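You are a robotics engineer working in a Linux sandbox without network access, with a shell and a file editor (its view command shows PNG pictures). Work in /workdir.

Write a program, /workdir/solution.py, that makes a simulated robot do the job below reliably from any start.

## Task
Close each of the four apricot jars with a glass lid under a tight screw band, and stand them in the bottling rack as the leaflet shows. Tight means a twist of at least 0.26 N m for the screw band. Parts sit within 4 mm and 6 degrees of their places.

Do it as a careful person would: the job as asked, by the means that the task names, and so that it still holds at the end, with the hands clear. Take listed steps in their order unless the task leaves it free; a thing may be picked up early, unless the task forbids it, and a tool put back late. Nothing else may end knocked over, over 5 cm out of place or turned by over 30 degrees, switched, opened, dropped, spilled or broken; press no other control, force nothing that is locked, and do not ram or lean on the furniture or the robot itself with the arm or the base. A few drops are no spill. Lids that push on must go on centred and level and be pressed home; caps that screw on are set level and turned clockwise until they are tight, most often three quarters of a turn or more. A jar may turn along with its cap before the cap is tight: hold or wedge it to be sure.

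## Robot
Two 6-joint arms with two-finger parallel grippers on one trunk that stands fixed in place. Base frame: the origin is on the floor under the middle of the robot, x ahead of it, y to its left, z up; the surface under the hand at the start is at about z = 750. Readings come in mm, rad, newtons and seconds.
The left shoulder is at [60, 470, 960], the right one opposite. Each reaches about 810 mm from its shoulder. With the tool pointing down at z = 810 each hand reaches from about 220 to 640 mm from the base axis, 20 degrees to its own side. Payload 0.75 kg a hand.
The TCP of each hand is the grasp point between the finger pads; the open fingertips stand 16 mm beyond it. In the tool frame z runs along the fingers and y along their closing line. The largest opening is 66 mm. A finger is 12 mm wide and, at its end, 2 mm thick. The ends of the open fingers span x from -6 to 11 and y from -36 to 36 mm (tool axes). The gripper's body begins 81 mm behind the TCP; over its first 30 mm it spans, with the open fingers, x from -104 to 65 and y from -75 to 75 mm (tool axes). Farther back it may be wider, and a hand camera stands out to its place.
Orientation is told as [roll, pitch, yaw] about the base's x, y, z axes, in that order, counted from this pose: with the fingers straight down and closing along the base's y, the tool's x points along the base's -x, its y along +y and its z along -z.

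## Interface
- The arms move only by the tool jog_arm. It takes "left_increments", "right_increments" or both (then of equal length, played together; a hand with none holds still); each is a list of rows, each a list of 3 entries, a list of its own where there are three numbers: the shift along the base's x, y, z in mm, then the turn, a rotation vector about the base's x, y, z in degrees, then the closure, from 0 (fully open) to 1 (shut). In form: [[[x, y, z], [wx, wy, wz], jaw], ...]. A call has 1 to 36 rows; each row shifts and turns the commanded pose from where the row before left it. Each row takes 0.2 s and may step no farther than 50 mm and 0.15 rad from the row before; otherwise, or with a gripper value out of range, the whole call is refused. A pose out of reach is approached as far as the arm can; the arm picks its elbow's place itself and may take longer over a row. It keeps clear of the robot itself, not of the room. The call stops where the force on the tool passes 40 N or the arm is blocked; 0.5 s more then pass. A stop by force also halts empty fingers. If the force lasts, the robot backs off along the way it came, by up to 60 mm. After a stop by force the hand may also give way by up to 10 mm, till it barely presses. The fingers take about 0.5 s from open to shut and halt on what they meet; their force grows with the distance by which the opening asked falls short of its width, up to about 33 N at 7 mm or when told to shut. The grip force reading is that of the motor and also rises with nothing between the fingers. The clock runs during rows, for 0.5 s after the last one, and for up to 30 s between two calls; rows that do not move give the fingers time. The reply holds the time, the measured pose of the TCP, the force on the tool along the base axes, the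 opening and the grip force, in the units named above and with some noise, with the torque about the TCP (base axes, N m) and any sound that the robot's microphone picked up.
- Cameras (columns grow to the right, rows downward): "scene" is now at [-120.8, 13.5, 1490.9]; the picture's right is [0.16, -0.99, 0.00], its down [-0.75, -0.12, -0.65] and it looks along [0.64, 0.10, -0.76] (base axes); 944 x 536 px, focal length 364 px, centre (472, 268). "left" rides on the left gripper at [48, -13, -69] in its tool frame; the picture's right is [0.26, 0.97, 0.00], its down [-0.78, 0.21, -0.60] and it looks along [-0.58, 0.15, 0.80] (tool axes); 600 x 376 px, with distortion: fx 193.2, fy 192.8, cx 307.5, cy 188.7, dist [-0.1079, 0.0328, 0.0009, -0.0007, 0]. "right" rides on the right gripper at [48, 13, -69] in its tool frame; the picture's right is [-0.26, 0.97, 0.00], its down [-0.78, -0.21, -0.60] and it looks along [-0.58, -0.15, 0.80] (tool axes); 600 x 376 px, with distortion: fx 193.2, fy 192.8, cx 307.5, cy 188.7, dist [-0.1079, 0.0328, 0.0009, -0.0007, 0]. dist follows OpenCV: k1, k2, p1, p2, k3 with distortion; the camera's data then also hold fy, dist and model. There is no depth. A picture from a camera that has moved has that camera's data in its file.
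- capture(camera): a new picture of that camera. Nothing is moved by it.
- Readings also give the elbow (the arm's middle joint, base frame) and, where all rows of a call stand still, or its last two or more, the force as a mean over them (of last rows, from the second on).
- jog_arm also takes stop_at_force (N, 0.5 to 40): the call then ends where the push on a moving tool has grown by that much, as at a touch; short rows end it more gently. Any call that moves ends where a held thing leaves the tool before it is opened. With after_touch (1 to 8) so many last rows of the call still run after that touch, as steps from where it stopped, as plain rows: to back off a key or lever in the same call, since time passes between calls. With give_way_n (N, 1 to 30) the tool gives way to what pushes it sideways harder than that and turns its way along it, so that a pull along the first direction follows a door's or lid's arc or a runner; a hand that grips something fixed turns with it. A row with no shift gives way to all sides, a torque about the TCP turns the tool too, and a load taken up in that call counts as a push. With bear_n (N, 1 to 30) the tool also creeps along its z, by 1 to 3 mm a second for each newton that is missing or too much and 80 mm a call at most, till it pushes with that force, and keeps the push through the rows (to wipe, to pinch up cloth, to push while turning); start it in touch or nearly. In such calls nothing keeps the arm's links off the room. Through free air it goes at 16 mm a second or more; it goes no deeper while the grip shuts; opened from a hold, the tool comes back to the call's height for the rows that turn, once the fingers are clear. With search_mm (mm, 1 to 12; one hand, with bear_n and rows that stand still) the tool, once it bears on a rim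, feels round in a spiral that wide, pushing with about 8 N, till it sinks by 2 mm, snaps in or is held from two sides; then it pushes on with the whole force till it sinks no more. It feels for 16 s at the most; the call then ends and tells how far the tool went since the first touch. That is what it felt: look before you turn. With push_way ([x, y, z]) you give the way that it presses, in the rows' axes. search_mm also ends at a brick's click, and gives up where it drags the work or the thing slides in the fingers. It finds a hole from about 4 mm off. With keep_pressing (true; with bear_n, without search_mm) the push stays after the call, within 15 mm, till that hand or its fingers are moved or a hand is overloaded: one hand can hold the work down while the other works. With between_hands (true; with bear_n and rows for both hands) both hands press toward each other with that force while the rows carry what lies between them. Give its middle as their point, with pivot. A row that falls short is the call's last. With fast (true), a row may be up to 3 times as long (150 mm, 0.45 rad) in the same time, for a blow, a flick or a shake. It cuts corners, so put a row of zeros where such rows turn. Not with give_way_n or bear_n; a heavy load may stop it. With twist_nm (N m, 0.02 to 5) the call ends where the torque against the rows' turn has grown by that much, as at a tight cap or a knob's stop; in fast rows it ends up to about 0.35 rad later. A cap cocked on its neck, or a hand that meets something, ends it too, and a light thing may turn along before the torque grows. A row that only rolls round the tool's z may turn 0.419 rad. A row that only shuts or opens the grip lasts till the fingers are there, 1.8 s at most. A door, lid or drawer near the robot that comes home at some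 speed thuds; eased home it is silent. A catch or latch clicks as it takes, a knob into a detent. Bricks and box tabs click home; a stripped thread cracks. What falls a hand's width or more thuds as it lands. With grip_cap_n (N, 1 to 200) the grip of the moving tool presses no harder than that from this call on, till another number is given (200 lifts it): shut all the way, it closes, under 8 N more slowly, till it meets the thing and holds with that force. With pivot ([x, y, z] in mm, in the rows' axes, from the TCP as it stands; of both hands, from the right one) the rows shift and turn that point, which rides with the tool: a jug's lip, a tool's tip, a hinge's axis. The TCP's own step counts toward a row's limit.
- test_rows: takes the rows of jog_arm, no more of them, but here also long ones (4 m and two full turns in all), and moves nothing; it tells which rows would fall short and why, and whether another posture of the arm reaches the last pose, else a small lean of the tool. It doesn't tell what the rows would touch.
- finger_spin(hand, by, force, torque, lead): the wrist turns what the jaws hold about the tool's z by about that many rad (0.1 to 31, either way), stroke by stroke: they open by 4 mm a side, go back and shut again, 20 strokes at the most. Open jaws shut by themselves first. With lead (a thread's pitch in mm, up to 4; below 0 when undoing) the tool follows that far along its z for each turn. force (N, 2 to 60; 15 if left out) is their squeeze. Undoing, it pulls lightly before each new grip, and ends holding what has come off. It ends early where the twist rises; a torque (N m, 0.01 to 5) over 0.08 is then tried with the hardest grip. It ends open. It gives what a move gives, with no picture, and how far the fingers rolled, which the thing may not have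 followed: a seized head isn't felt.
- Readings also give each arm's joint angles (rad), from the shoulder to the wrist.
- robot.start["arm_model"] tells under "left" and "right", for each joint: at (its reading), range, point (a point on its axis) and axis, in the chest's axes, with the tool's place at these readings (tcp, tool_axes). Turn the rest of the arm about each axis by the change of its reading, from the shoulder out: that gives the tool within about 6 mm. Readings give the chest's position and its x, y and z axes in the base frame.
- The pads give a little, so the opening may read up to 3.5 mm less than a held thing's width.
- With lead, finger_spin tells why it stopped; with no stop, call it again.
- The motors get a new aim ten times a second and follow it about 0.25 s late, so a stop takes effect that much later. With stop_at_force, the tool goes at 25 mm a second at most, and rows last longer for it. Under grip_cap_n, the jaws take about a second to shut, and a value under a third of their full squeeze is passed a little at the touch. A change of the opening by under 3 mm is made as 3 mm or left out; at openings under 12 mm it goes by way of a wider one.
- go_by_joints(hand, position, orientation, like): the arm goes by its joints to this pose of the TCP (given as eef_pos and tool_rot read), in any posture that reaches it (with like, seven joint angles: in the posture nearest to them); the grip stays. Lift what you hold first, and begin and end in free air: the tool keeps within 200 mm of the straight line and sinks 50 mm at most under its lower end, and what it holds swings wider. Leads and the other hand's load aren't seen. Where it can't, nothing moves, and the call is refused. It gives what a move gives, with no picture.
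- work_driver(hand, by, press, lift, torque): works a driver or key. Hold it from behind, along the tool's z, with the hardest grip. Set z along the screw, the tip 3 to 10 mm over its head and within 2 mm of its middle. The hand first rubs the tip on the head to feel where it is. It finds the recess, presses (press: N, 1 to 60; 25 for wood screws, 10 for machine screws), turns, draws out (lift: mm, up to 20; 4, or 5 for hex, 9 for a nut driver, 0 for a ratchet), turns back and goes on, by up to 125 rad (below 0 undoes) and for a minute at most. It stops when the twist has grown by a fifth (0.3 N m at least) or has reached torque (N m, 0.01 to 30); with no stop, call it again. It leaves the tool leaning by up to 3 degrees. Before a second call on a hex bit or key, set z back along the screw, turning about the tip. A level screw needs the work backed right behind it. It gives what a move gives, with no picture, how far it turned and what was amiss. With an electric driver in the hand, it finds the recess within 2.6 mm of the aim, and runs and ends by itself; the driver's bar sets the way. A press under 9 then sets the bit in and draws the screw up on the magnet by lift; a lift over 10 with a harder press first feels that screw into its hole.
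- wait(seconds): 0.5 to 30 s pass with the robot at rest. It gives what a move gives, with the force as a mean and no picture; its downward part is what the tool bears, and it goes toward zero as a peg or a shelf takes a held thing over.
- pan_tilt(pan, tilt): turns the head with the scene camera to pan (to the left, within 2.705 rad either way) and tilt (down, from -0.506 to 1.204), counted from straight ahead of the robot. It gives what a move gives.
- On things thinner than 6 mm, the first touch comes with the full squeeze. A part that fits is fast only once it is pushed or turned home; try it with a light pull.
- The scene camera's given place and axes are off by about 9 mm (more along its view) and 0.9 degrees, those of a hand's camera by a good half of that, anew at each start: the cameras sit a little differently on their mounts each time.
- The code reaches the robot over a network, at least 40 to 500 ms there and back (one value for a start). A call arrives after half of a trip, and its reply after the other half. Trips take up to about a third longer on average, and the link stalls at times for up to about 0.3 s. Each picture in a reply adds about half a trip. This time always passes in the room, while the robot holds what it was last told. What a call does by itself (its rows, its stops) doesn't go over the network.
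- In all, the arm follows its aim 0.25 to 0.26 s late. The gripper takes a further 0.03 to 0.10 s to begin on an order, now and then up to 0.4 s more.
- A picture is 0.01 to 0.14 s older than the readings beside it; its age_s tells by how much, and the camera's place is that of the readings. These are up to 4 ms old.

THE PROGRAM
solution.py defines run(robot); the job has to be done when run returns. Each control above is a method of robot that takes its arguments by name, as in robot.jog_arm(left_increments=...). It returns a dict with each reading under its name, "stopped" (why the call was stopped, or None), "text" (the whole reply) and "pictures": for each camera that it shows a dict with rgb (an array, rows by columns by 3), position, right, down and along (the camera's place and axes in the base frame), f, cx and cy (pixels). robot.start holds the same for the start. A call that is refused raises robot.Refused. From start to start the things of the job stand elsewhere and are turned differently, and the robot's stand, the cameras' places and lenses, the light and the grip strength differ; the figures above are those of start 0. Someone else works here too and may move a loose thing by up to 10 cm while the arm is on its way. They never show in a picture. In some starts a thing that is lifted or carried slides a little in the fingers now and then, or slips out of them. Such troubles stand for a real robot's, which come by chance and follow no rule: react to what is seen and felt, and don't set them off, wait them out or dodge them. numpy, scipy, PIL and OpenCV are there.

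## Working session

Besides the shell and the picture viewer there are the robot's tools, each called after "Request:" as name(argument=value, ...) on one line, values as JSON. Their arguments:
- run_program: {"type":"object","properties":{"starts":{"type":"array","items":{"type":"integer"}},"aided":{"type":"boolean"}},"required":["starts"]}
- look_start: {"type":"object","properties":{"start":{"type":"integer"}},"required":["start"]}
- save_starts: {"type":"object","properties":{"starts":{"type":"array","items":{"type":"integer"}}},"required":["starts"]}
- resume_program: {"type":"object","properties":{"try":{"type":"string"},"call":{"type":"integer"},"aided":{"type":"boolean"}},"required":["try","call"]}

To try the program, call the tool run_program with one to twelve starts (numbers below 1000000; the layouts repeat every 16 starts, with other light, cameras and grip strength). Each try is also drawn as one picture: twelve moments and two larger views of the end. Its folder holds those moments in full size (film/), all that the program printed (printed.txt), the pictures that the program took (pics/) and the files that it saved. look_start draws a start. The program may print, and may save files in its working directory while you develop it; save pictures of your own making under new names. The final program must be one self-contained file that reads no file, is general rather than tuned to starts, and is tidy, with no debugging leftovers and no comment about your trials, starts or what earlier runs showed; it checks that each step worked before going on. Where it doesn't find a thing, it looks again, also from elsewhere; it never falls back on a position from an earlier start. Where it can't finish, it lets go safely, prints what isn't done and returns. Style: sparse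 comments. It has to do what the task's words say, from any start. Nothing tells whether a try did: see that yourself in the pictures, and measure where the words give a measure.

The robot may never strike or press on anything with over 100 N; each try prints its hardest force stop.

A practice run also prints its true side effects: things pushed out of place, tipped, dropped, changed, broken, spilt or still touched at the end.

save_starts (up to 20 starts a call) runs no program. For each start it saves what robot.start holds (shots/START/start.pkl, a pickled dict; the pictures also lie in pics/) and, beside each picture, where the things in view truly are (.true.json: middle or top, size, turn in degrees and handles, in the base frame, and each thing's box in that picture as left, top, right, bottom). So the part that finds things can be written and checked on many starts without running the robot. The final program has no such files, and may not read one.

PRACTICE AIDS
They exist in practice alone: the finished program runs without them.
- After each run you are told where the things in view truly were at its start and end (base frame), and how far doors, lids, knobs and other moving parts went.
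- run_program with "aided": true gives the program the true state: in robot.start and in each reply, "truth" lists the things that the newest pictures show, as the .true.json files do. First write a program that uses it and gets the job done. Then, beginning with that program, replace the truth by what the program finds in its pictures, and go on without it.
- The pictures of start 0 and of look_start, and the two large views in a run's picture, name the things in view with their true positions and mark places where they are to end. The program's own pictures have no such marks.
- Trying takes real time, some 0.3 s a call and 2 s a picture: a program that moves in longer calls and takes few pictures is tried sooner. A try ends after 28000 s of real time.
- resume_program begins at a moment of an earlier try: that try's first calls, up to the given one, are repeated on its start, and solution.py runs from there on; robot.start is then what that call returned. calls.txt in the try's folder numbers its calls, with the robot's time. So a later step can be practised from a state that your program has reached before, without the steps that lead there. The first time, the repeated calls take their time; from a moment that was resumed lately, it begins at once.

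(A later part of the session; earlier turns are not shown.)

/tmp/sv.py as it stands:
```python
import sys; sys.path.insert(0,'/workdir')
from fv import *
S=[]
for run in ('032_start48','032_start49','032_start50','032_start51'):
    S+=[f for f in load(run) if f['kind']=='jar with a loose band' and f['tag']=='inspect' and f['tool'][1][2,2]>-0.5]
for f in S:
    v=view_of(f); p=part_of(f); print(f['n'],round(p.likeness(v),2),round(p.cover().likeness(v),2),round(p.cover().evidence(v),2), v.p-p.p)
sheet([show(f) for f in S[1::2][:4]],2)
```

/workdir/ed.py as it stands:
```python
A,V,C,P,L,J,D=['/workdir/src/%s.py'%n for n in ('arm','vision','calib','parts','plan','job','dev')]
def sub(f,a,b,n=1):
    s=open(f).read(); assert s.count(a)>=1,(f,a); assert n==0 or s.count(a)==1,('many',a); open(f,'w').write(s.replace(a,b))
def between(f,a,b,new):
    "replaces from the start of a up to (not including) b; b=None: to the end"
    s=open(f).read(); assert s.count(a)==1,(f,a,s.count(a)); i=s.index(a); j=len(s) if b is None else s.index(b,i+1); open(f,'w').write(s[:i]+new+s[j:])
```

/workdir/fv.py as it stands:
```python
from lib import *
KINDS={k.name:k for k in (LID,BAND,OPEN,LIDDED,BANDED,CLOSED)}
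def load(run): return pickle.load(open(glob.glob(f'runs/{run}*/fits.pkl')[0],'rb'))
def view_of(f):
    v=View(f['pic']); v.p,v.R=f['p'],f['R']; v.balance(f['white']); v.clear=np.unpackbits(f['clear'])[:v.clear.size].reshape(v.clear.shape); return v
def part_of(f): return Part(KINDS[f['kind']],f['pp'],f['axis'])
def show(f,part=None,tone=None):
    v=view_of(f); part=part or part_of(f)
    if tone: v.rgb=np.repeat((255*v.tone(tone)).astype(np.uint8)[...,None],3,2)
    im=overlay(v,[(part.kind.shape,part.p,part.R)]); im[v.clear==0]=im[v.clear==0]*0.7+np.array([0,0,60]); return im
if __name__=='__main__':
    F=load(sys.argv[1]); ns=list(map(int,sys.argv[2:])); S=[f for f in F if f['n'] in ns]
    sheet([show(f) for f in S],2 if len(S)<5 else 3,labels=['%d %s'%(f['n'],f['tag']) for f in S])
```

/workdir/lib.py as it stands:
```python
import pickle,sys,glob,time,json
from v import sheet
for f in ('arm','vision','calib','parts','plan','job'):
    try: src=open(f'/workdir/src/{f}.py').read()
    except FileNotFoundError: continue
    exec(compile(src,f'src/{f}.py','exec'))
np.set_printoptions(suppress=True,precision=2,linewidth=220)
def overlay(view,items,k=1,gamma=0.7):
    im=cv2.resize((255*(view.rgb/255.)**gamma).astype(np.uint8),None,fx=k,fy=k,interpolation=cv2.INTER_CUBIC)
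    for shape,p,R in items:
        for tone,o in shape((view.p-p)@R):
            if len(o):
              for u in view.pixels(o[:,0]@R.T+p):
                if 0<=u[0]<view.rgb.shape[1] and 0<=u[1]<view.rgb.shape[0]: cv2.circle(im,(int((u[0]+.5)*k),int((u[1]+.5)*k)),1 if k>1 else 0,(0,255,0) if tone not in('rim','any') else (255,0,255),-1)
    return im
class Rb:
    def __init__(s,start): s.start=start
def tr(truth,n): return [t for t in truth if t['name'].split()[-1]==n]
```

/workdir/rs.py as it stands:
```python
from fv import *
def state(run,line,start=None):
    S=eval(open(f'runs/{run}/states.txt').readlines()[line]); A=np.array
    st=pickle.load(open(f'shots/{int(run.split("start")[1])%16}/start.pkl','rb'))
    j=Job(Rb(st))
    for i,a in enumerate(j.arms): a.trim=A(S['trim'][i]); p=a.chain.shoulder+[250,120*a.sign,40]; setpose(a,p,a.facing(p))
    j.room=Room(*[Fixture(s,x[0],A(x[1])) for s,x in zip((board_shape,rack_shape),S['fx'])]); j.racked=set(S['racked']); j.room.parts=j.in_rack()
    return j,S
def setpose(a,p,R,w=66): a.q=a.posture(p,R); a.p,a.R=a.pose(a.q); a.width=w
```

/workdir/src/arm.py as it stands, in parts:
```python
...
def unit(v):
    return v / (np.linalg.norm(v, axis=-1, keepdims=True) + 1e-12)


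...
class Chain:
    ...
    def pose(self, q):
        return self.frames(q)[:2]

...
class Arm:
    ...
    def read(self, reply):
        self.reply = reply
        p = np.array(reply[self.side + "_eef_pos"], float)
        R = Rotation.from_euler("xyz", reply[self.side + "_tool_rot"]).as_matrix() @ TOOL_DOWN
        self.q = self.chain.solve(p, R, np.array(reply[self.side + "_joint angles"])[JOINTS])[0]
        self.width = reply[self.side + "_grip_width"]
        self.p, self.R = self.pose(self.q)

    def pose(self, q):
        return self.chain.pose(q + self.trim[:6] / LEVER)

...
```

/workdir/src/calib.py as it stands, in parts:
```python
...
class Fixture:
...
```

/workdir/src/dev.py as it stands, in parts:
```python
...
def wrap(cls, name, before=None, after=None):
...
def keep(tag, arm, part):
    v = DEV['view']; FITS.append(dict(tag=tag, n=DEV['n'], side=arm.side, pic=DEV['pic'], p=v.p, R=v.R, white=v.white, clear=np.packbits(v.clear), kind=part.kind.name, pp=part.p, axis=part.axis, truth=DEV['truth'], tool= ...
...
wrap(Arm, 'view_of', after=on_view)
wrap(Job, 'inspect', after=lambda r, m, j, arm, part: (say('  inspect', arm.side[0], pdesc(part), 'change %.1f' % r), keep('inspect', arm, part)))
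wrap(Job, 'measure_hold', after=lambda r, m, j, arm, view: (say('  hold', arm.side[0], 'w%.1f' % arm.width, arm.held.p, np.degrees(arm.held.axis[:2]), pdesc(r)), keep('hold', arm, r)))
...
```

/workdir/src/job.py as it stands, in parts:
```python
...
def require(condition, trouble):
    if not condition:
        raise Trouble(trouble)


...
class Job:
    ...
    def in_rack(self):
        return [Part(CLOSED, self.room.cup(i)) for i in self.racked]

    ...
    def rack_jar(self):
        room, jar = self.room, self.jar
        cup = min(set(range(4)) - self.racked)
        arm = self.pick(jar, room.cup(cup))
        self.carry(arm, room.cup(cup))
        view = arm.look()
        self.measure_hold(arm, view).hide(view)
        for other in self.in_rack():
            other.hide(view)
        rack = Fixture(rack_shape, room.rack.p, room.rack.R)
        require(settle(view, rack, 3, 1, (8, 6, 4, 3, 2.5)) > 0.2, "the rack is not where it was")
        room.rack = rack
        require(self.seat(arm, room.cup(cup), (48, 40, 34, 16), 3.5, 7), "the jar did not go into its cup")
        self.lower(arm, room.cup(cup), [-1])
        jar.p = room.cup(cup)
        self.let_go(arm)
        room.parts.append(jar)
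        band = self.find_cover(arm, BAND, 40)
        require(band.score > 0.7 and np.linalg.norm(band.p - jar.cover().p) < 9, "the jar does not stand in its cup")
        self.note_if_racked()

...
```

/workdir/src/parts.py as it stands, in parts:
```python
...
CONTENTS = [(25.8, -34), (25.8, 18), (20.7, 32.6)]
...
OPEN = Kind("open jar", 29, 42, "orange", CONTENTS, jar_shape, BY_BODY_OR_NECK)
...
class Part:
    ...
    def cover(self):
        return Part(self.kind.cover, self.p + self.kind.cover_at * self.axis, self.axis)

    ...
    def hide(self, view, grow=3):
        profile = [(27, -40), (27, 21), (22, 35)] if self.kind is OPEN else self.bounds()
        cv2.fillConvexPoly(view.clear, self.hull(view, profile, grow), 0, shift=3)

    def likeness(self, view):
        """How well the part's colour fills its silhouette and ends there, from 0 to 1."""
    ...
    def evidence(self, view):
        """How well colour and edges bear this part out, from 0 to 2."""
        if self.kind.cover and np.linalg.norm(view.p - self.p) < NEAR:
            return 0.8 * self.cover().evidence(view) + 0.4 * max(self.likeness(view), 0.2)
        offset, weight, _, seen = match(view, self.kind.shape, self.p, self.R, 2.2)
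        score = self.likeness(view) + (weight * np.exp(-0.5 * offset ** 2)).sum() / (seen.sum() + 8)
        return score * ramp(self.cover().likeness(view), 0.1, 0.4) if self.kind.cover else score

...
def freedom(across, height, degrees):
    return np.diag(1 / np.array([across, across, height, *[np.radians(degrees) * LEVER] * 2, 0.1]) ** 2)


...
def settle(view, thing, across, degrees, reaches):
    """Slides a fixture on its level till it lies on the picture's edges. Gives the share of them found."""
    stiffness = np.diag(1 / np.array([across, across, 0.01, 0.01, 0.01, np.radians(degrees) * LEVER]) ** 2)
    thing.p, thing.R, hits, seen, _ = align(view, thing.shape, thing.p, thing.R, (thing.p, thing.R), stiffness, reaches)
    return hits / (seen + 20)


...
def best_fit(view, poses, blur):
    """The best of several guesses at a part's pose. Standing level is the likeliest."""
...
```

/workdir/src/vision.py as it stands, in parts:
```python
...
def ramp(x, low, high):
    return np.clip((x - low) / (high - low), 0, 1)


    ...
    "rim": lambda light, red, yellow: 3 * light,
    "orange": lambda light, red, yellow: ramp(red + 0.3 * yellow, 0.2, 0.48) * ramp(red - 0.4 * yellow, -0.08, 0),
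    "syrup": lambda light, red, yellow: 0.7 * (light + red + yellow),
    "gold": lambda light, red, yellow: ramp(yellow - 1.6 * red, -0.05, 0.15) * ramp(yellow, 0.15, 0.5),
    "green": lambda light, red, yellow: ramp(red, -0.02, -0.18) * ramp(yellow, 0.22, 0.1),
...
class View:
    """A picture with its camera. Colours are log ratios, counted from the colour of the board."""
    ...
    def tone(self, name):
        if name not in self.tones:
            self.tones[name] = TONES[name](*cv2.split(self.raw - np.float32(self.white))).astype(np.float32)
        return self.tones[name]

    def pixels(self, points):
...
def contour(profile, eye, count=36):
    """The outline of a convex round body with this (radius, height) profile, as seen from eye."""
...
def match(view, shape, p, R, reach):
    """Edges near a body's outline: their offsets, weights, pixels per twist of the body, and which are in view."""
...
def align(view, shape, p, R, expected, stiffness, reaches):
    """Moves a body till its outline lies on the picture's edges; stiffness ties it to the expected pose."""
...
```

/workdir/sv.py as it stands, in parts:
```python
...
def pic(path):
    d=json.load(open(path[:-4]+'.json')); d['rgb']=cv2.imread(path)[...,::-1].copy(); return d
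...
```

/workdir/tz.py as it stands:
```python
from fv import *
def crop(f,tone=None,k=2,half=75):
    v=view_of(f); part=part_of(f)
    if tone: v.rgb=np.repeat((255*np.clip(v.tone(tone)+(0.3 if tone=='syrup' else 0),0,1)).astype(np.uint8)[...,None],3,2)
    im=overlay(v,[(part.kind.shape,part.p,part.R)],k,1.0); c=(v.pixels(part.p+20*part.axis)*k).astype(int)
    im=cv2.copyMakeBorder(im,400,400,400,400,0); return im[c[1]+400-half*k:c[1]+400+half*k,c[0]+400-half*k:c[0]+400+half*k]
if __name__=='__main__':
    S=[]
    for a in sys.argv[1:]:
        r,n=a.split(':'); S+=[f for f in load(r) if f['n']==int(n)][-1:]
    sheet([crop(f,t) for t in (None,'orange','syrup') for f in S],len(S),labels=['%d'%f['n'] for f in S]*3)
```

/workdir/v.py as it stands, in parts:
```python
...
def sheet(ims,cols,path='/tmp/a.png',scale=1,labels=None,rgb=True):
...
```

View /tmp/a.png

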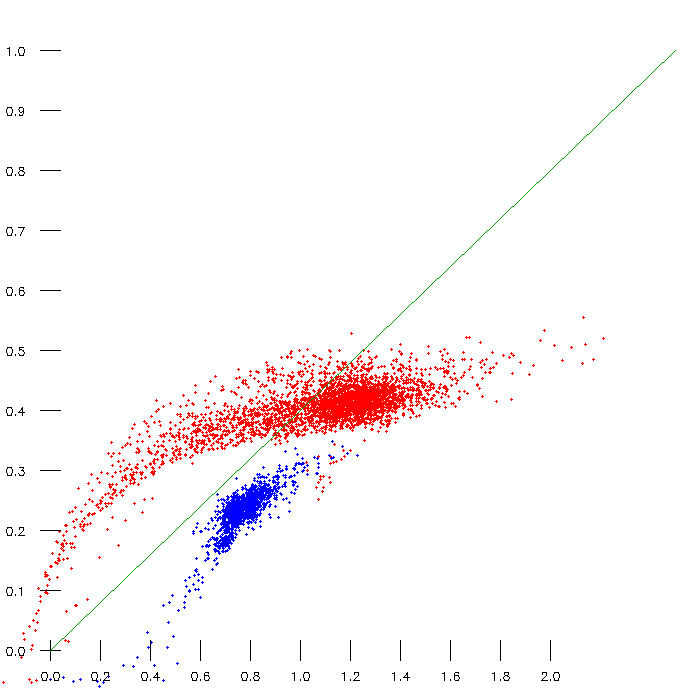

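```bash
cd /workdir; cat sv.py; ls runs/049_start76/pics | sed -n 40,46p; python3 - <<'E'
from ed import *
sub(V,'ramp(red - 0.4 * yellow, -0.08, 0),','ramp(red - np.minimum(0.4 * yellow, 0.385), -0.08, 0),')
sub(V,'ramp(yellow - 1.6 * red, -0.05, 0.15) * ramp(yellow, 0.15, 0.5),','ramp(yellow - 1.6 * red, -0.05, 0.15) * ramp(yellow, 0.15, 0.5) * ramp(red, 0.39, 0.33),')
E
cat > tre.py <<'E'
from fv import *
import collections
res=collections.defaultdict(list)
for d in sorted(glob.glob('runs/049*')):
    L={int(l.split('#')[1].split()[0]):l for l in open(d+'/log.txt',errors='ignore') if ' inspect ' in l and 'TROUBLE' not in l}
    for f in load(d[5:]):
        if f['tag']=='inspect' and f['n'] in L and f['axis'][2]>.99:
            v=view_of(f); p=best_fit(v,[best_fit(v,[part_of(f)],7)],2); old=float(L[f['n']].split(' s')[-1].split()[0]) if 0 else float([w for w in L[f['n']].split() if w[0]=='s' and w[1].isdigit()][0][1:])
            res[f['kind']].append((old,p.score,np.linalg.norm(p.p-f['pp'])))
for k,s in res.items(): s=np.array(s); print(k,len(s),'old',np.percentile(s[:,0],[0,5,50]),'new',np.percentile(s[:,1],[0,5,50]),'moved',np.percentile(s[:,2],[50,95,100]))
E
python3 tre.py
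```

```text
from rs import *
def pic(path):
    d=json.load(open(path[:-4]+'.json')); d['rgb']=cv2.imread(path)[...,::-1].copy(); return d
def scene(run,k=0,line=0):
    j,S=state(run,line); f=sorted(glob.glob(f'runs/{run}/pics/*_scene.png'))[k]
    v=View(pic(f)); v.p,v.R=map(np.array,S['eye']); v.balance(board_colour(v,j.room.board)); return j,v
if __name__=='__main__':
    j,v=scene('047_start48',1)
    px=v.pixels(np.array([437.,-219,804])); ims=[]
    P=resting_poses(v,OPEN,px,j.room.board)
    for p in P:
        f=best_fit(v,[p],8); print('%.2f'%p.likeness(v),f.p,'T%.0f'%f.tilt,'%.2f like %.2f'%(f.score,f.likeness(v)))
        x,y=(px*5).astype(int); ims.append(overlay(v,[(OPEN.shape,f.p,f.R)],5)[y-150:y+150,x-150:x+150])
    sheet(ims[:8],4)
065_right.png
069_right.json
069_right.png
072_right.json
072_right.png
076_right.json
076_right.png
open jar 192 old [0.71 0.8  1.  ] new [0.78 0.89 1.23] moved [ 0.01  0.04 10.47]
glass lid 86 old [1.12 1.27 1.62] new [1.11 1.27 1.62] moved [0.01 0.03 0.21]
screw band 82 old [1.46 1.5  1.58] new [1.43 1.5  1.58] moved [0.01 0.07 0.12]
jar with a lid 42 old [1.35 1.36 1.4 ] new [1.35 1.36 1.41] moved [0.01 0.02 0.05]
closed jar 102 old [1.1  1.19 1.37] new [0.84 1.   1.21] moved [0.16 0.46 1.92]
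```

```bash
cd /workdir; cat rs.py; cat > /tmp/t.py <<'E'
from tz import *
S=[f for r in ('049_start70','049_start73','049_start76') for f in load(r) if f['tag']=='inspect' and f['kind']=='closed jar'][::5][:4]
for f in S:
    v=view_of(f); p=part_of(f); print(p.p,p.evidence(v),p.cover().evidence(v),p.cover().likeness(v),p.likeness(v), best_fit(v,[p],2).score)
sheet([crop(f,t) for t in (None,'gold') for f in S],len(S))
E
PYTHONPATH=. python3 /tmp/t.py
```

```text
from fv import *
def state(run,line,start=None):
    S=eval(open(f'runs/{run}/states.txt').readlines()[line]); A=np.array
    st=pickle.load(open(f'shots/{int(run.split("start")[1])%16}/start.pkl','rb'))
    j=Job(Rb(st))
    for i,a in enumerate(j.arms): a.trim=A(S['trim'][i]); p=a.chain.shoulder+[250,120*a.sign,40]; setpose(a,p,a.facing(p))
    j.room=Room(*[Fixture(s,x[0],A(x[1])) for s,x in zip((board_shape,rack_shape),S['fx'])]); j.racked=set(S['racked']); j.room.parts=j.in_rack()
    return j,S
def setpose(a,p,R,w=66): a.q=a.posture(p,R); a.p,a.R=a.pose(a.q); a.width=wTraceback (most recent call last):
  File "/tmp/t.py", line 1, in <module>
    from tz import *
  File "/workdir/tz.py", line 1, in <module>
    from fv import *
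  File "/workdir/fv.py", line 1, in <module>
    from lib import *
  File "/workdir/lib.py", line 2, in <module>
    from v import sheet
  File "/workdir/v.py", line 1, in <module>
    import cv2,numpy as np
ModuleNotFoundError: No module named 'cv2'
```

View /tmp/a.png

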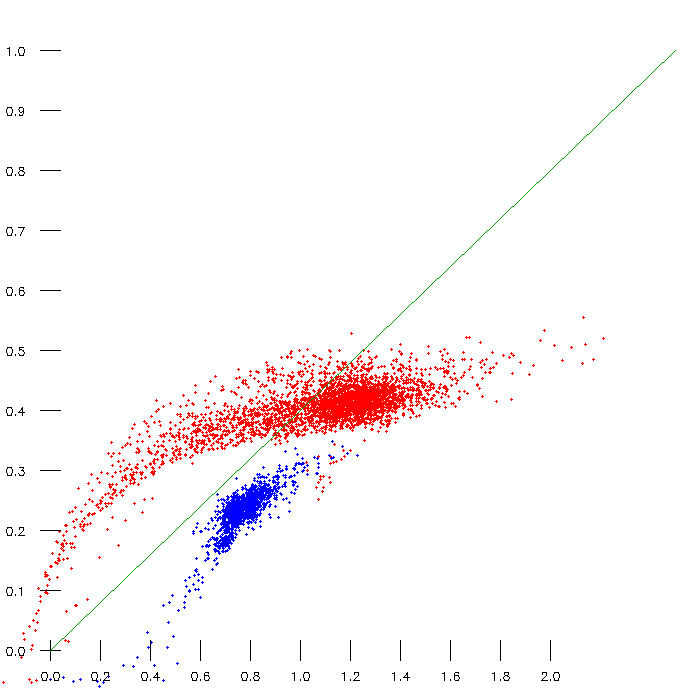

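```bash
cd /workdir; cp /tmp/t.py t.py; python3 t.py
```

```text
[321.7  -15.91 792.01] 1.3671811811222905 1.560863266852817 0.8708568512195379 0.29622641910009206 1.3582844095030264
[323.91  -2.92 792.02] 1.2130734053854932 1.3636454608263975 0.7919797105596365 0.30539259181093814 1.2242781213629728
[321.33  -1.17 792.  ] 1.3035254738398607 1.3771722001707454 0.7796380505395589 0.5044692842581612 1.298679015281682
[319.95  -0.77 792.01] 1.2684726131230954 1.406383792011535 0.8132974555033226 0.358413948784669 1.2602367667271552
```

View /tmp/a.png

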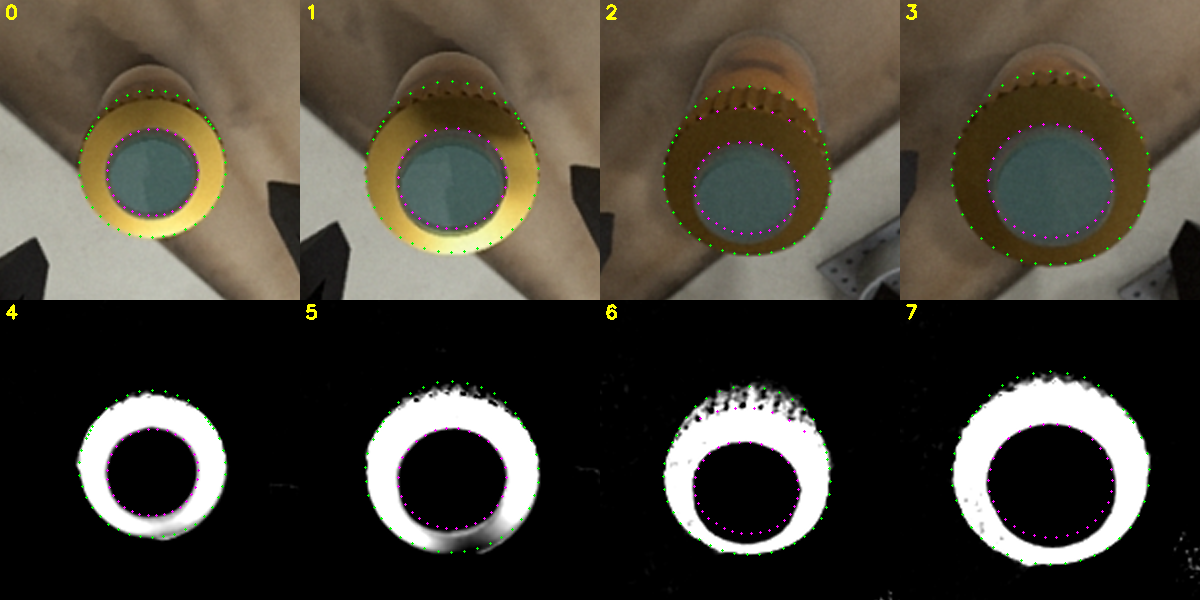

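```bash
cd /workdir; python3 - <<'E'
from ed import *
sub(V,' * ramp(red, 0.39, 0.33),',',')
E
cat > rv.py <<'E'
from sv import *
def hand_view(run,n,side):
    "the view of a hand's picture taken at call n, with that run's trims"
    lines=[eval(l) for l in open(f'runs/{run}/states.txt')]; k=max([i for i,s in enumerate(lines) if s['n']<=n]); j,S=state(run,k)
    i=int(side=='right'); arm=j.arms[i]; arm.mount=tuple(map(np.array,S['mount'][i])); arm.white=np.array(S['white'][i])
    m=[m for m in pickle.load(open(f'runs/{run}/moves.pkl','rb')) if m['side']==side and m['n']<=n][-1]; arm.q=m['q']; arm.width=m['w']
    f=glob.glob(f'runs/{run}/pics/%03d_{side}.png'%n)[0]; v=arm.view_of(pic(f)); arm.q=v.q; arm.p,arm.R=arm.pose(v.q)
    return j,arm,v
E
grep -a "#40[12] " runs/049_start76/log.txt | cut -c1-150; ls runs/049_start76/pics | grep png | grep "^40\|^39"; grep -a "#404 " runs/049_start71/log.txt | cut -c1-100;  grep -a "#240 " runs/049_start68/log.txt | cut -c1-100; grep -a "#236 " runs/049_start79/log.txt | cut -c1-100
```

```text
 668 #402   hold l w54.5 [25.8  0.3 38.1] [-36.8  -0.1] closed jar [553.7  -8.9 861.8] T0 s1.19 jar err [-0.7 -1.3  1.8] T0 y-124
 668 #402   rack share 0.18 [-0.5 -0.9  0. ]
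 668 #402 !! TROUBLE in rack_jar the rack is not where it was
 668 #402 hands off
 575 #404   hold l w56.1 [27.3  0.2 36.6] [-36.5   0. ] closed jar [545.7 -16.6 861.1] T1 s1.12 jar 
 575 #404   rack share 0.15 [-0.9 -1.1  0. ]
 575 #404 !! TROUBLE in rack_jar the rack is not where it was
 575 #404 hands off
 374 #240   hold l w54.8 [24.9  0.7 39.3] [-36.8  -0.3] closed jar [602.8  41.2 860.1] T0 s1.25 jar 
 374 #240   rack share 0.24 [1.5 1.  0. ]
 357 #236   hold l w55.5 [22.9  0.2 41.8] [-31.    0.1] closed jar [550.6   5.8 856.1] T1 s1.29 jar 
 357 #236   rack share 0.22 [ 0.5 -0.1 -0. ]
```

```bash
cd /workdir; ls runs/049_start76/pics | grep png | tail -50 | tr '\n' ' '; ls runs/049_start76/pics | wc -l; grep -n "capture" runs/049_start76/calls.txt | sed -n '1,8p' | tr '\n' ';'
```

```text
436_left.png 442_left.png 447_left.png 449_left.png 455_left.png 463_scene.png 466_left.png 469_scene.png 472_left.png 474_left.png 480_left.png 484_left.png 486_left.png 491_left.png 500_scene.png 503_left.png 506_scene.png 509_left.png 511_left.png 517_left.png 522_left.png 524_left.png 528_left.png 537_scene.png 540_left.png 543_scene.png 546_left.png 548_left.png 554_left.png 559_left.png 561_left.png 566_left.png 575_scene.png 578_left.png 581_scene.png 584_left.png 586_left.png 592_left.png 597_left.png 599_left.png 604_left.png 612_scene.png 615_left.png 618_scene.png 621_left.png 623_left.png 629_left.png 633_left.png 635_left.png 640_left.png 260
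6:6 8.3 s capture;7:7 9.2 s capture;10:10 13.8 s capture;13:13 16.9 s capture;16:16 20.8 s capture;19:19 25.0 s capture;22:22 28.3 s capture;25:25 32.8 s capture;
```

```bash
cd /workdir; python3 - <<'E'
s=open('rv.py').read()
s=s.replace("f=glob.glob(f'runs/{run}/pics/%03d_{side}.png'%n)[0];","f=pic_of(run,n);")
s=s.replace("def hand_view",'''def pic_of(run,n):
    caps=[int(l.split()[0]) for l in open(f'runs/{run}/calls.txt') if 'capture' in l]; P=sorted([p for p in glob.glob(f'runs/{run}/pics/*.png') if '/000_' not in p],key=lambda p:int(p.split('/')[-1].split('_')[0]))
    assert len(caps)==len(P),(len(caps),len(P)); return P[caps.index(n)]
def hand_view''')
open('rv.py','w').write(s)
E
cat > t.py <<'E'
from rv import *
ims=[]
for run,n in (('049_start76',402),('049_start71',404),('049_start68',240),('049_start79',236)):
    f=[f for f in load(run) if f['n']==n][0]; j,S=state(run,max(i for i,l in enumerate(open(f'runs/{run}/states.txt')) if eval(l)['n']<=n)); v=view_of(f)
    part_of(f).hide(v)
    for o in j.in_rack(): o.hide(v)
    r=j.room.rack; im=overlay(v,[(rack_shape,r.p,r.R)]); im[v.clear==0]=im[v.clear==0]*0.7+np.array([0,0,60]); ims.append(im)
    o,w,g,seen=match(v,rack_shape,r.p,r.R,2.5); print(seen.sum(),w.sum())
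sheet(ims,2)
E
python3 t.py
```

```text
8 4.0
25 4.73419
27 12.107109
30 12.885042
```

View /tmp/a.png

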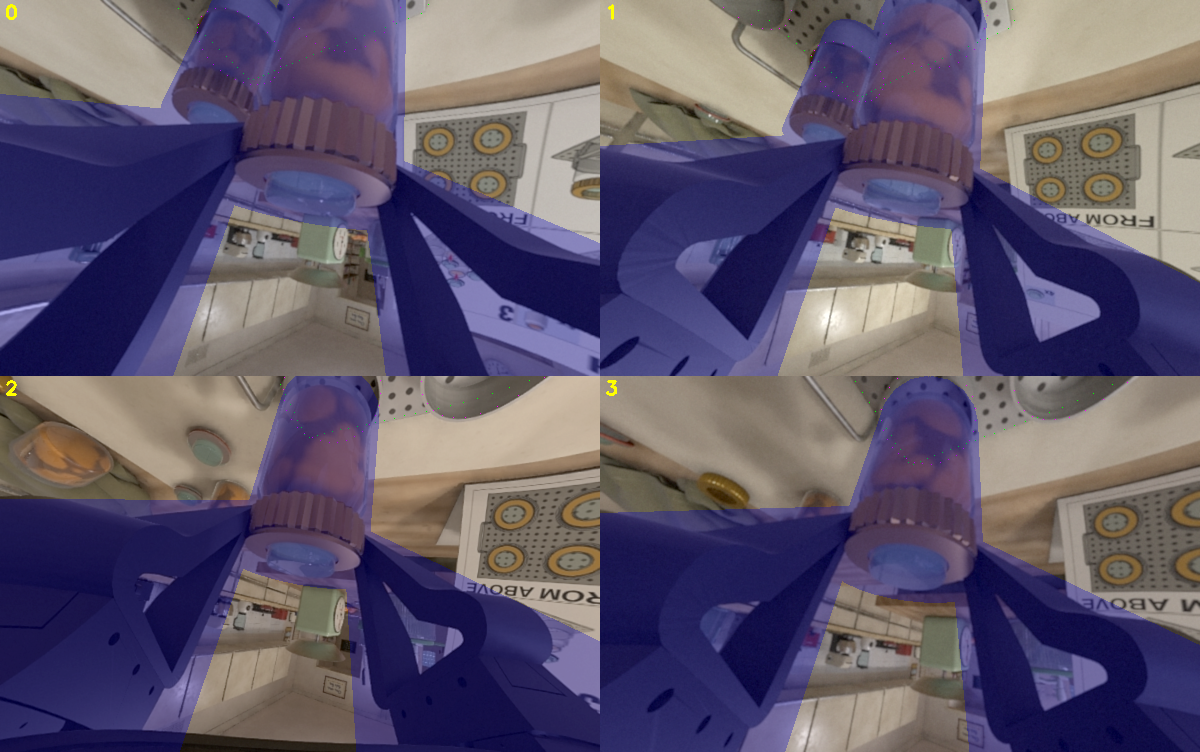

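```bash
cd /workdir; python3 - <<'E'
from ed import *
sub(J,'''        require(settle(view, rack, 3, 1, (8, 6, 4, 3, 2.5)) > 0.2, "the rack is not where it was")
        room.rack = rack
''','''        if settle(view, rack, 3, 1, (8, 6, 4, 3, 2.5)) > 0.2:
            room.rack = rack
        else:
            require(match(view, rack_shape, rack.p, rack.R, 2.5)[3].sum() < 60, "the rack is not where it was")
''')
sub(D,'''wrap(Job, 'inspect', after''','''def on_fail(j, arm, part):
    def before(j, arm, part): DEV['asked'] = copy.copy(part)
_insp = Job.inspect
def _inspect(j, arm, part):
    try: return _insp(j, arm, part)
    except Trouble: keep('failed', arm, part); raise
Job.inspect = _inspect
wrap(Job, 'inspect', after''')
sub(D,'''def on_fail(j, arm, part):
    def before(j, arm, part): DEV['asked'] = copy.copy(part)
''','')
E
grep -a "#58[0-9] \|#59[0-7] " runs/049_start77/log.txt | cut -c1-220; sed -n 1,3p runs/049_start77/log.txt | cut -c1-300; echo; n=$(grep -an "!!" runs/049_start68/log.txt | head -1 | cut -d: -f1); sed -n "$((n-7)),$((n+2))p" runs/049_start68/log.txt | cut -c1-200; echo ...; grep -a -A60 "#490 !!" runs/049_start68/log.txt | cut -c1-170 | grep -av "hands off" | head -48
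```

```text
 936 #582   cover r off [-1.2 -1.7 41.1] screw band [464.1  -3.7 849.1] T1 s1.61 band err [ 0.5 -1.5  1.1] T0 y-53 | jar err [ 1.7  0.2 -0. ] T0 y-155
 940 #585 survey J(555,0)0.0 J(553,89)0.0 J(465,-1)0.0 b(669,-179)1.4 l(657,-99)1.3 j(396,486,T85)0.9  racked ['0.79/0.61', '1.07/0.68', '1.01/0.67']
 940 #585 pick open jar [396.8 486.7 778.3] T85 s0.89 jar err [ 1.8 -1.3  0.3] T90 y178
 946 #588 !! TROUBLE in inspect the open jar is not where it was
 946 #588 hands off
 954 #594 survey J(555,0)0.0 J(553,89)0.0 J(465,-1)0.0 b(669,-179)1.4 l(657,-100)1.3 j(396,486,T84)0.9 DOUBT racked ['0.78/0.62', '1.06/0.68', '1.02/0.68']
 954 #594 pick open jar [396.9 486.5 778.2] T85 s0.89 jar err [ 1.9 -1.5  0.2] T90 y178
 960 #597 !! TROUBLE in inspect the open jar is not where it was
 960 #597 hands off
   7 #7 survey j(393,-262)1.5 j(445,194)1.2 j(476,-100)1.1 b(683,-180)1.4 b(439,311)1.5 b(602,375)1.4 b(577,-106)1.3 l(572,292)1.5 l(510,-280)1.5 l(633,463)1.4 l(672,-100)1.3 j(415,479,T85)0.6<BAD e11 T90>  racked []
  99 #78 prepared [array([-3.2, -1.5,  0.6,  4.6,  1.1, -9.2,  1.3, -5. , -0.8, -1.8,  0.9, -0.9]), array([  8.6,   1.9,  -2.9, -19.3,  -7.1,   3.9,   5.3,   0.2, -11.9,   1.6,  -1.7,   2.3])] [3.9 3.7 0. ]
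  99 #79 survey j(382,-266)1.5 j(428,191)1.2 j(462,-103)1.1 b(669,-180)1.4 b(420,308)1.5 b(582,374)1.4 b(563,-107)1.3 l(553,291)1.5 l(498,-282)1.5 l(611,463)1.4 l(657,-100)1.3 j(395,477,T86)0.7<BAD e10 T90>  racked []

 653 #414   cover l off [ 0.6 -0.7 39.9] screw band [605.9 129.4 847.9] T1 s1.55 band err [ 1.3 -0.5 -0.1] T0 y25 | jar err [0.7 0.2 0. ] T0 y128
 657 #417 survey J(603,40)0.0 J(605,130)0.0 j(547,-339)1.0<BAD e13 T73> j(703,-163)1.2 b(637,415)1.6 b(486,-272)1.6 l(617,-119)1.6 l(681,-257)1.5  racked ['0.85/0.70', '0.85/0.71']
 657 #417 pick open jar [ 547.1 -339.2  792. ] T0 s1.01 jar err [-13.3  -0.4   3. ] T73 y1
 662 #420   inspect r open jar [ 558.6 -331.1  782. ] T102 s0.90 jar err [-1.8  7.6 -7. ] T73 y1 change 63.8
 666 #423   inspect r open jar [ 557.8 -342.   792. ] T0 s0.80 jar err [-2.6 -3.2  3. ] T73 y1 change 61.3
 671 #427   inspect r open jar [ 558.3 -330.6  779.8] T100 s0.85 jar err [-2.1  8.2 -9.2] T73 y1 change 62.8
 674 #430   inspect r open jar [ 559.7 -330.8  785.5] T94 s0.82 jar err [-0.8  8.  -3.5] T73 y1 change 9.2
 674 #430 !! TROUBLE in approach the open jar keeps moving
 674 #430 hands off
 683 #436 survey J(603,40)0.0 J(605,130)0.0 j(547,-339)1.0<BAD e13 T73> j(703,-163)1.2 b(637,415)1.6 b(486,-272)1.7 l(617,-119)1.6 l(681,-257)1.5 DOUBT racked ['0.85/0.71', '0.85/0.70']
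...
 753 #490 !! TROUBLE in approach the open jar keeps moving
 761 #496 survey J(603,40)0.0 J(605,130)0.0 j(547,-339)1.0<BAD e13 T73> j(703,-163)1.1 b(637,415)1.6 b(486,-272)1.7 l(617,-119)1.6 l(681,-257)1.5 DOUBT racked ['0.85/0.71
 761 #496 pick open jar [ 547.1 -339.   792. ] T0 s1.01 jar err [-13.3  -0.3   3. ] T73 y1
 767 #499   inspect r open jar [ 556.6 -336.8  792. ] T0 s0.81 jar err [-3.8  2.   3. ] T73 y1 change 9.8
 770 #502   inspect r open jar [ 558.1 -330.8  783.4] T85 s0.89 jar err [-2.3  8.  -5.6] T73 y1 change 51.3
 774 #505   inspect r open jar [ 558.9 -330.4  783.4] T85 s0.85 jar err [-1.5  8.4 -5.6] T73 y1 change 1.3
 776 #507   inspect r open jar [ 558.5 -331.1  782.2] T96 s0.77 jar err [-1.9  7.7 -6.8] T73 y1 change 7.5
 781 #511   inspect r open jar [ 559.9 -330.8  786.2] T94 s0.89 jar err [-0.5  8.  -2.8] T73 y1 change 5.6
 784 #513   inspect r open jar [ 560.1 -330.8  786.5] T96 s0.82 jar err [-0.3  8.  -2.5] T73 y1 change 1.6
 791 #517   closed in r miss [-0.4 -0.9 -1.1] lag [ 1.   0.1 -0.2] lean 22
 793 #518   grip r 56.8 [ 560.  -319.7  786.4]
 795 #521   hold r w56.8 [10.3  0.   4. ] [-55.1   0.2] open jar [ 555.1 -332.5  825.2] T96 s0.00 jar err [-0.3  7.3 -1.8] T74 y1
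 800 #524    refused go_by_joints it found no way there; nothing moved
 805 #529   hold r w56.8 [10.3  0.   4. ] [-55.1   0.2] open jar [322.2 -20.1 844.7] T0 s0.00 jar err [3.7 4.  9.7] T169 y-26
 811 #532   lowered r -2 miss [ 0.6  7.5 16.1] lag [-0.4 -5.  -5. ] lean 77
 811 #532 !! TROUBLE in stand the open jar did not come down
 813 #534   hold r w56.4 [10.3  0.   4. ] [-55.1   0.2] open jar [323.1 -11.2 805.2] T3 s0.00 jar err [3.5 6.  8.2] T165 y-27
 817 #538   hold r w56.1 [10.3  0.   4. ] [-55.1   0.2] open jar [ 341.4 -199.4  845.1] T0 s0.00 jar err [3.  5.9 8.1] T162 y-34
 824 #541   lowered r -2 miss [ 0.3  6.8 14.6] lag [ 0.1 -5.  -5. ] lean 78
 824 #541 !! TROUBLE in stand the open jar did not come down
 824 #542   hold r w56.1 [10.3  0.   4. ] [-55.1   0.2] open jar [ 342.6 -192.5  803.7] T4 s0.00 jar err [4.3 7.8 5.7] T156 y-34
 828 #546   hold r w56.1 [10.3  0.   4. ] [-55.1   0.2] open jar [ 341.7 -199.9  845.9] T0 s0.00 jar err [3.4 8.3 5.9] T153 y-35
 834 #549   lowered r -2 miss [ 1.   6.6 12.4] lag [ 1.2 -5.  -5. ] lean 77
 834 #549 !! TROUBLE in stand the open jar did not come down
 834 #550   hold r w55.8 [10.3  0.   4. ] [-55.1   0.2] open jar [ 343.2 -192.5  801.4] T3 s0.00 jar err [ 4.9 10.7  3.4] T147 y-34
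 839 #554   hold r w55.8 [10.3  0.   4. ] [-55.1   0.2] open jar [ 341.5 -199.3  845.7] T0 s0.00 jar err [5.2 9.9 3.7] T144 y-40
 844 #557   lowered r -2 miss [3.  4.2 9.1] lag [-2.1 -3.8 -5. ] lean 76
 854 #563 survey J(603,40)0.0 J(605,130)0.0 j(342,-195)0.0<BAD e58 T90> j(371,-144,T88)1.3 b(637,415)1.6 b(486,-272)1.6 l(617,-119)1.6 l(681,-257)1.5 DOUBT racked ['0.86/
 854 #563 review
 858 #566 !! TROUBLE in inspect the jar with a loose band is not where it was
 858 #567 !! TROUBLE in inspect the jar with a lid is not where it was
 858 #568 !! TROUBLE in inspect the open jar is not where it was
 858 #568 reviewed None
 863 #571 survey J(603,40)0.0 J(605,130)0.0 j(372,-144,T90)1.1 j(703,-163)1.2 b(637,415)1.6 b(486,-272)1.6 l(617,-119)1.6 l(681,-257)1.5  racked ['0.86/0.71', '0.86/0.70'
 863 #571 pick open jar [ 703.5 -163.5  804. ] T0 s1.16 jar err [-0.1 -1.7 -0. ] T0 y-93
 870 #574   inspect r open jar [ 703.8 -164.8  804. ] T0 s1.14 jar err [ 0.2 -3.   0. ] T0 y-93 change 1.3
 872 #576   inspect r open jar [ 704.  -165.1  804. ] T0 s1.08 jar err [ 0.4 -3.3  0. ] T0 y-93 change 0.3
 880 #580   closed in r miss [-0.6 -0.4  0.6] lag [ 0.2 -0.1 -2.9] lean 40
 882 #581   grip r 57.1 [ 700.6 -166.1  821.1]
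 884 #582 !! TROUBLE in lift the open jar could not be lifted
 885 #584   hold r w57.1 [ 9.  -0.1 12.4] [-37.1   0. ] open jar [ 674.7 -179.3  806.5] T3 s1.07 jar err [-1.8 -2.8  1.5] T2 y-93
 894 #589 end
```

```bash
cd /workdir; cat > t.py <<'E'
from rv import *
ims=[]
F={f['n']:f for f in load('049_start68')}
for n in (420,505,513,521,529):
    f=F[n]; v=view_of(f); p=part_of(f); ims.append(overlay(v,[(p.kind.shape,p.p,p.R)],1,0.8))
j,arm,v=hand_view('049_start77',588,'left'); ims.append(overlay(v,[],1,0.8))
sheet(ims,2)
print([t for t in F[505]['truth'] if abs(t['centre'][1]+334)<10])
E
python3 t.py
```

```text
[{'name': 'apricot preserve jar', 'centre': [560.0, -334.0, 789.0], 'size': [58.0, 58.0, 84.0], 'yaw': 1.0, 'tilt': 73, 'foot_top_z': [743.0, 835.0]}]
```

View /tmp/a.png

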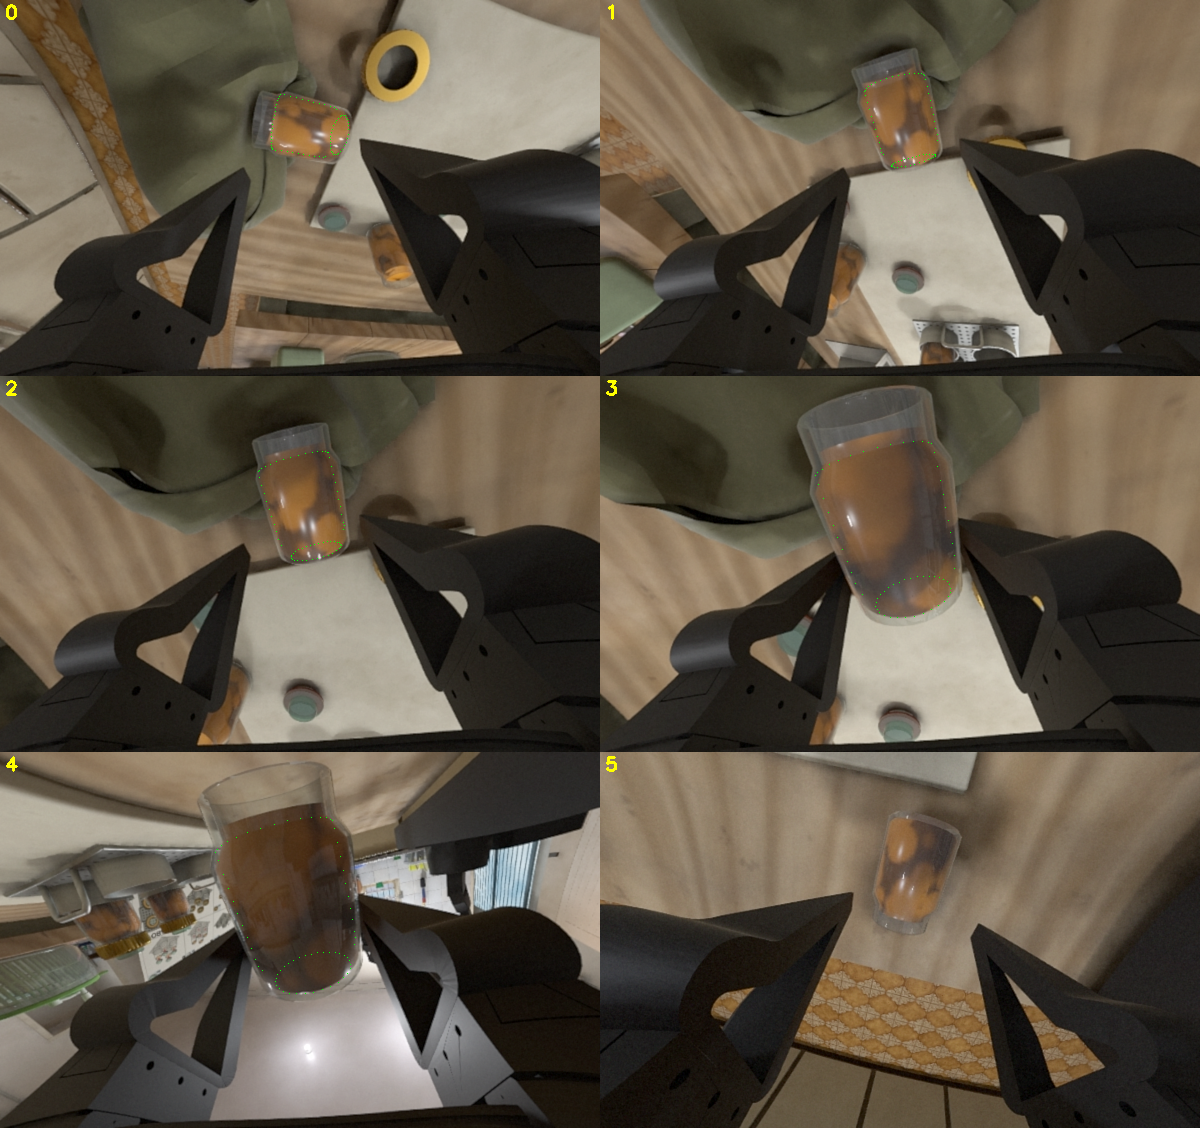

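```bash
cd /workdir; cat > lying.py <<'E'
from rv import *
def dataset():
    out=[]
    for run,axis0,side,lo,hi in (('049_start68',None,'right',418,515),('049_start77',None,'left',586,640)):
        S=eval(open(f'runs/{run}/states.txt').readlines()[-1]); B=np.array(S['B']); bp,bR=map(np.array,S['fx'][0])
        c,tilt,ax=((560,-334,789),73,(0.02,-1)) if '68' in run else ((397,486,778),90,(0.03,1))
        truth=Part(OPEN,bp+bR@(np.array(c)-B),np.r_[unit(np.array(ax))*np.sin(np.radians(tilt)),np.cos(np.radians(tilt))])
        caps=[int(l.split()[0]) for l in open(f'runs/{run}/calls.txt') if 'capture' in l]
        for n in caps:
            if lo<=n<=hi and side in pic_of(run,n):
                j,arm,v=hand_view(run,n,side); out.append((run[-2:],n,v,truth,j.room.board,False,arm))
    return out
if __name__=='__main__':
    Dt=dataset(); print(len(Dt))
    pickle.dump([(r,n,dict(v.__dict__,arm=None),t.p,t.axis,(b.p,b.R)) for r,n,v,t,b,_,_ in Dt],open('/tmp/lying.pkl','wb'))
E
python3 lying.py; cat > ly2.py <<'E'
from tz import *
def lyings():
    out=[]
    for r,n,d,p,ax,b in pickle.load(open('/tmp/lying.pkl','rb')):
        v=View.__new__(View); v.__dict__=d; v.tones={}; out.append((r+'#%d'%n,v,Part(OPEN,p,ax),Fixture(board_shape,*b)))
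    return out
def zoom(v,part,shape=None,tone=None,k=3,half=65):
    rgb=v.rgb
    if tone: v.rgb=np.repeat((255*np.clip(v.tone(tone),0,1)).astype(np.uint8)[...,None],3,2)
    im=overlay(v,[(shape or part.kind.shape,part.p,part.R)],k,0.8); v.rgb=rgb; c=(v.pixels(part.p)*k).astype(int)
    im=cv2.copyMakeBorder(im,600,600,600,600,0); return im[c[1]+600-half*k:c[1]+600+half*k,c[0]+600-half*k:c[0]+600+half*k]
E
cat > t.py <<'E'
from ly2 import *
BODY=[(27,-42),(29,-39),(29,18),(24,28)]; NECK=[(23.5,28),(23.5,42)]
def glass(eye):
    b,n=contour(BODY,eye),contour(NECK,eye); return [('any',np.vstack([b[b[:,0,2]<27.9],n[n[:,0,2]>28.1]])),('orange',contour(CONTENTS,eye))]
L=lyings(); print([l[0] for l in L]); ims=[]
F={f['n']:f for f in load('049_start68')}
for name,v,t,b in [L[0],L[-7],L[-1]]:
    p,R=align(v,lambda e:glass(e)[:1],t.p,t.R,(t.p,t.R),freedom(4,3,5),[6,4,3,2.2,2.2])[:2]; print(name,p-t.p,R[:,2],t.axis); t=Part(OPEN,p,R[:,2])
    ims+=[zoom(v,t,glass,None,3,70),zoom(v,t,glass,'orange',3,70)]
sheet(ims[::2]+ims[1::2],3)
E
python3 t.py
```

```text
31
['68#420', '68#423', '68#427', '68#430', '68#439', '68#442', '68#445', '68#447', '68#451', '68#460', '68#463', '68#466', '68#469', '68#478', '68#481', '68#483', '68#487', '68#490', '68#499', '68#502', '68#505', '68#507', '68#511', '68#513', '77#588', '77#597', '77#606', '77#615', '77#624', '77#633', '77#635']
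68#420 [-1.51 -2.26 -3.16] [-0.02 -0.95  0.32] [ 0.02 -0.96  0.29]
77#588 [-0.   -0.34 -0.59] [0.03 1.   0.05] [0.03 1.   0.  ]
77#635 [ 0.44  1.16 -5.27] [ 0.03  1.   -0.04] [0.03 1.   0.  ]
```

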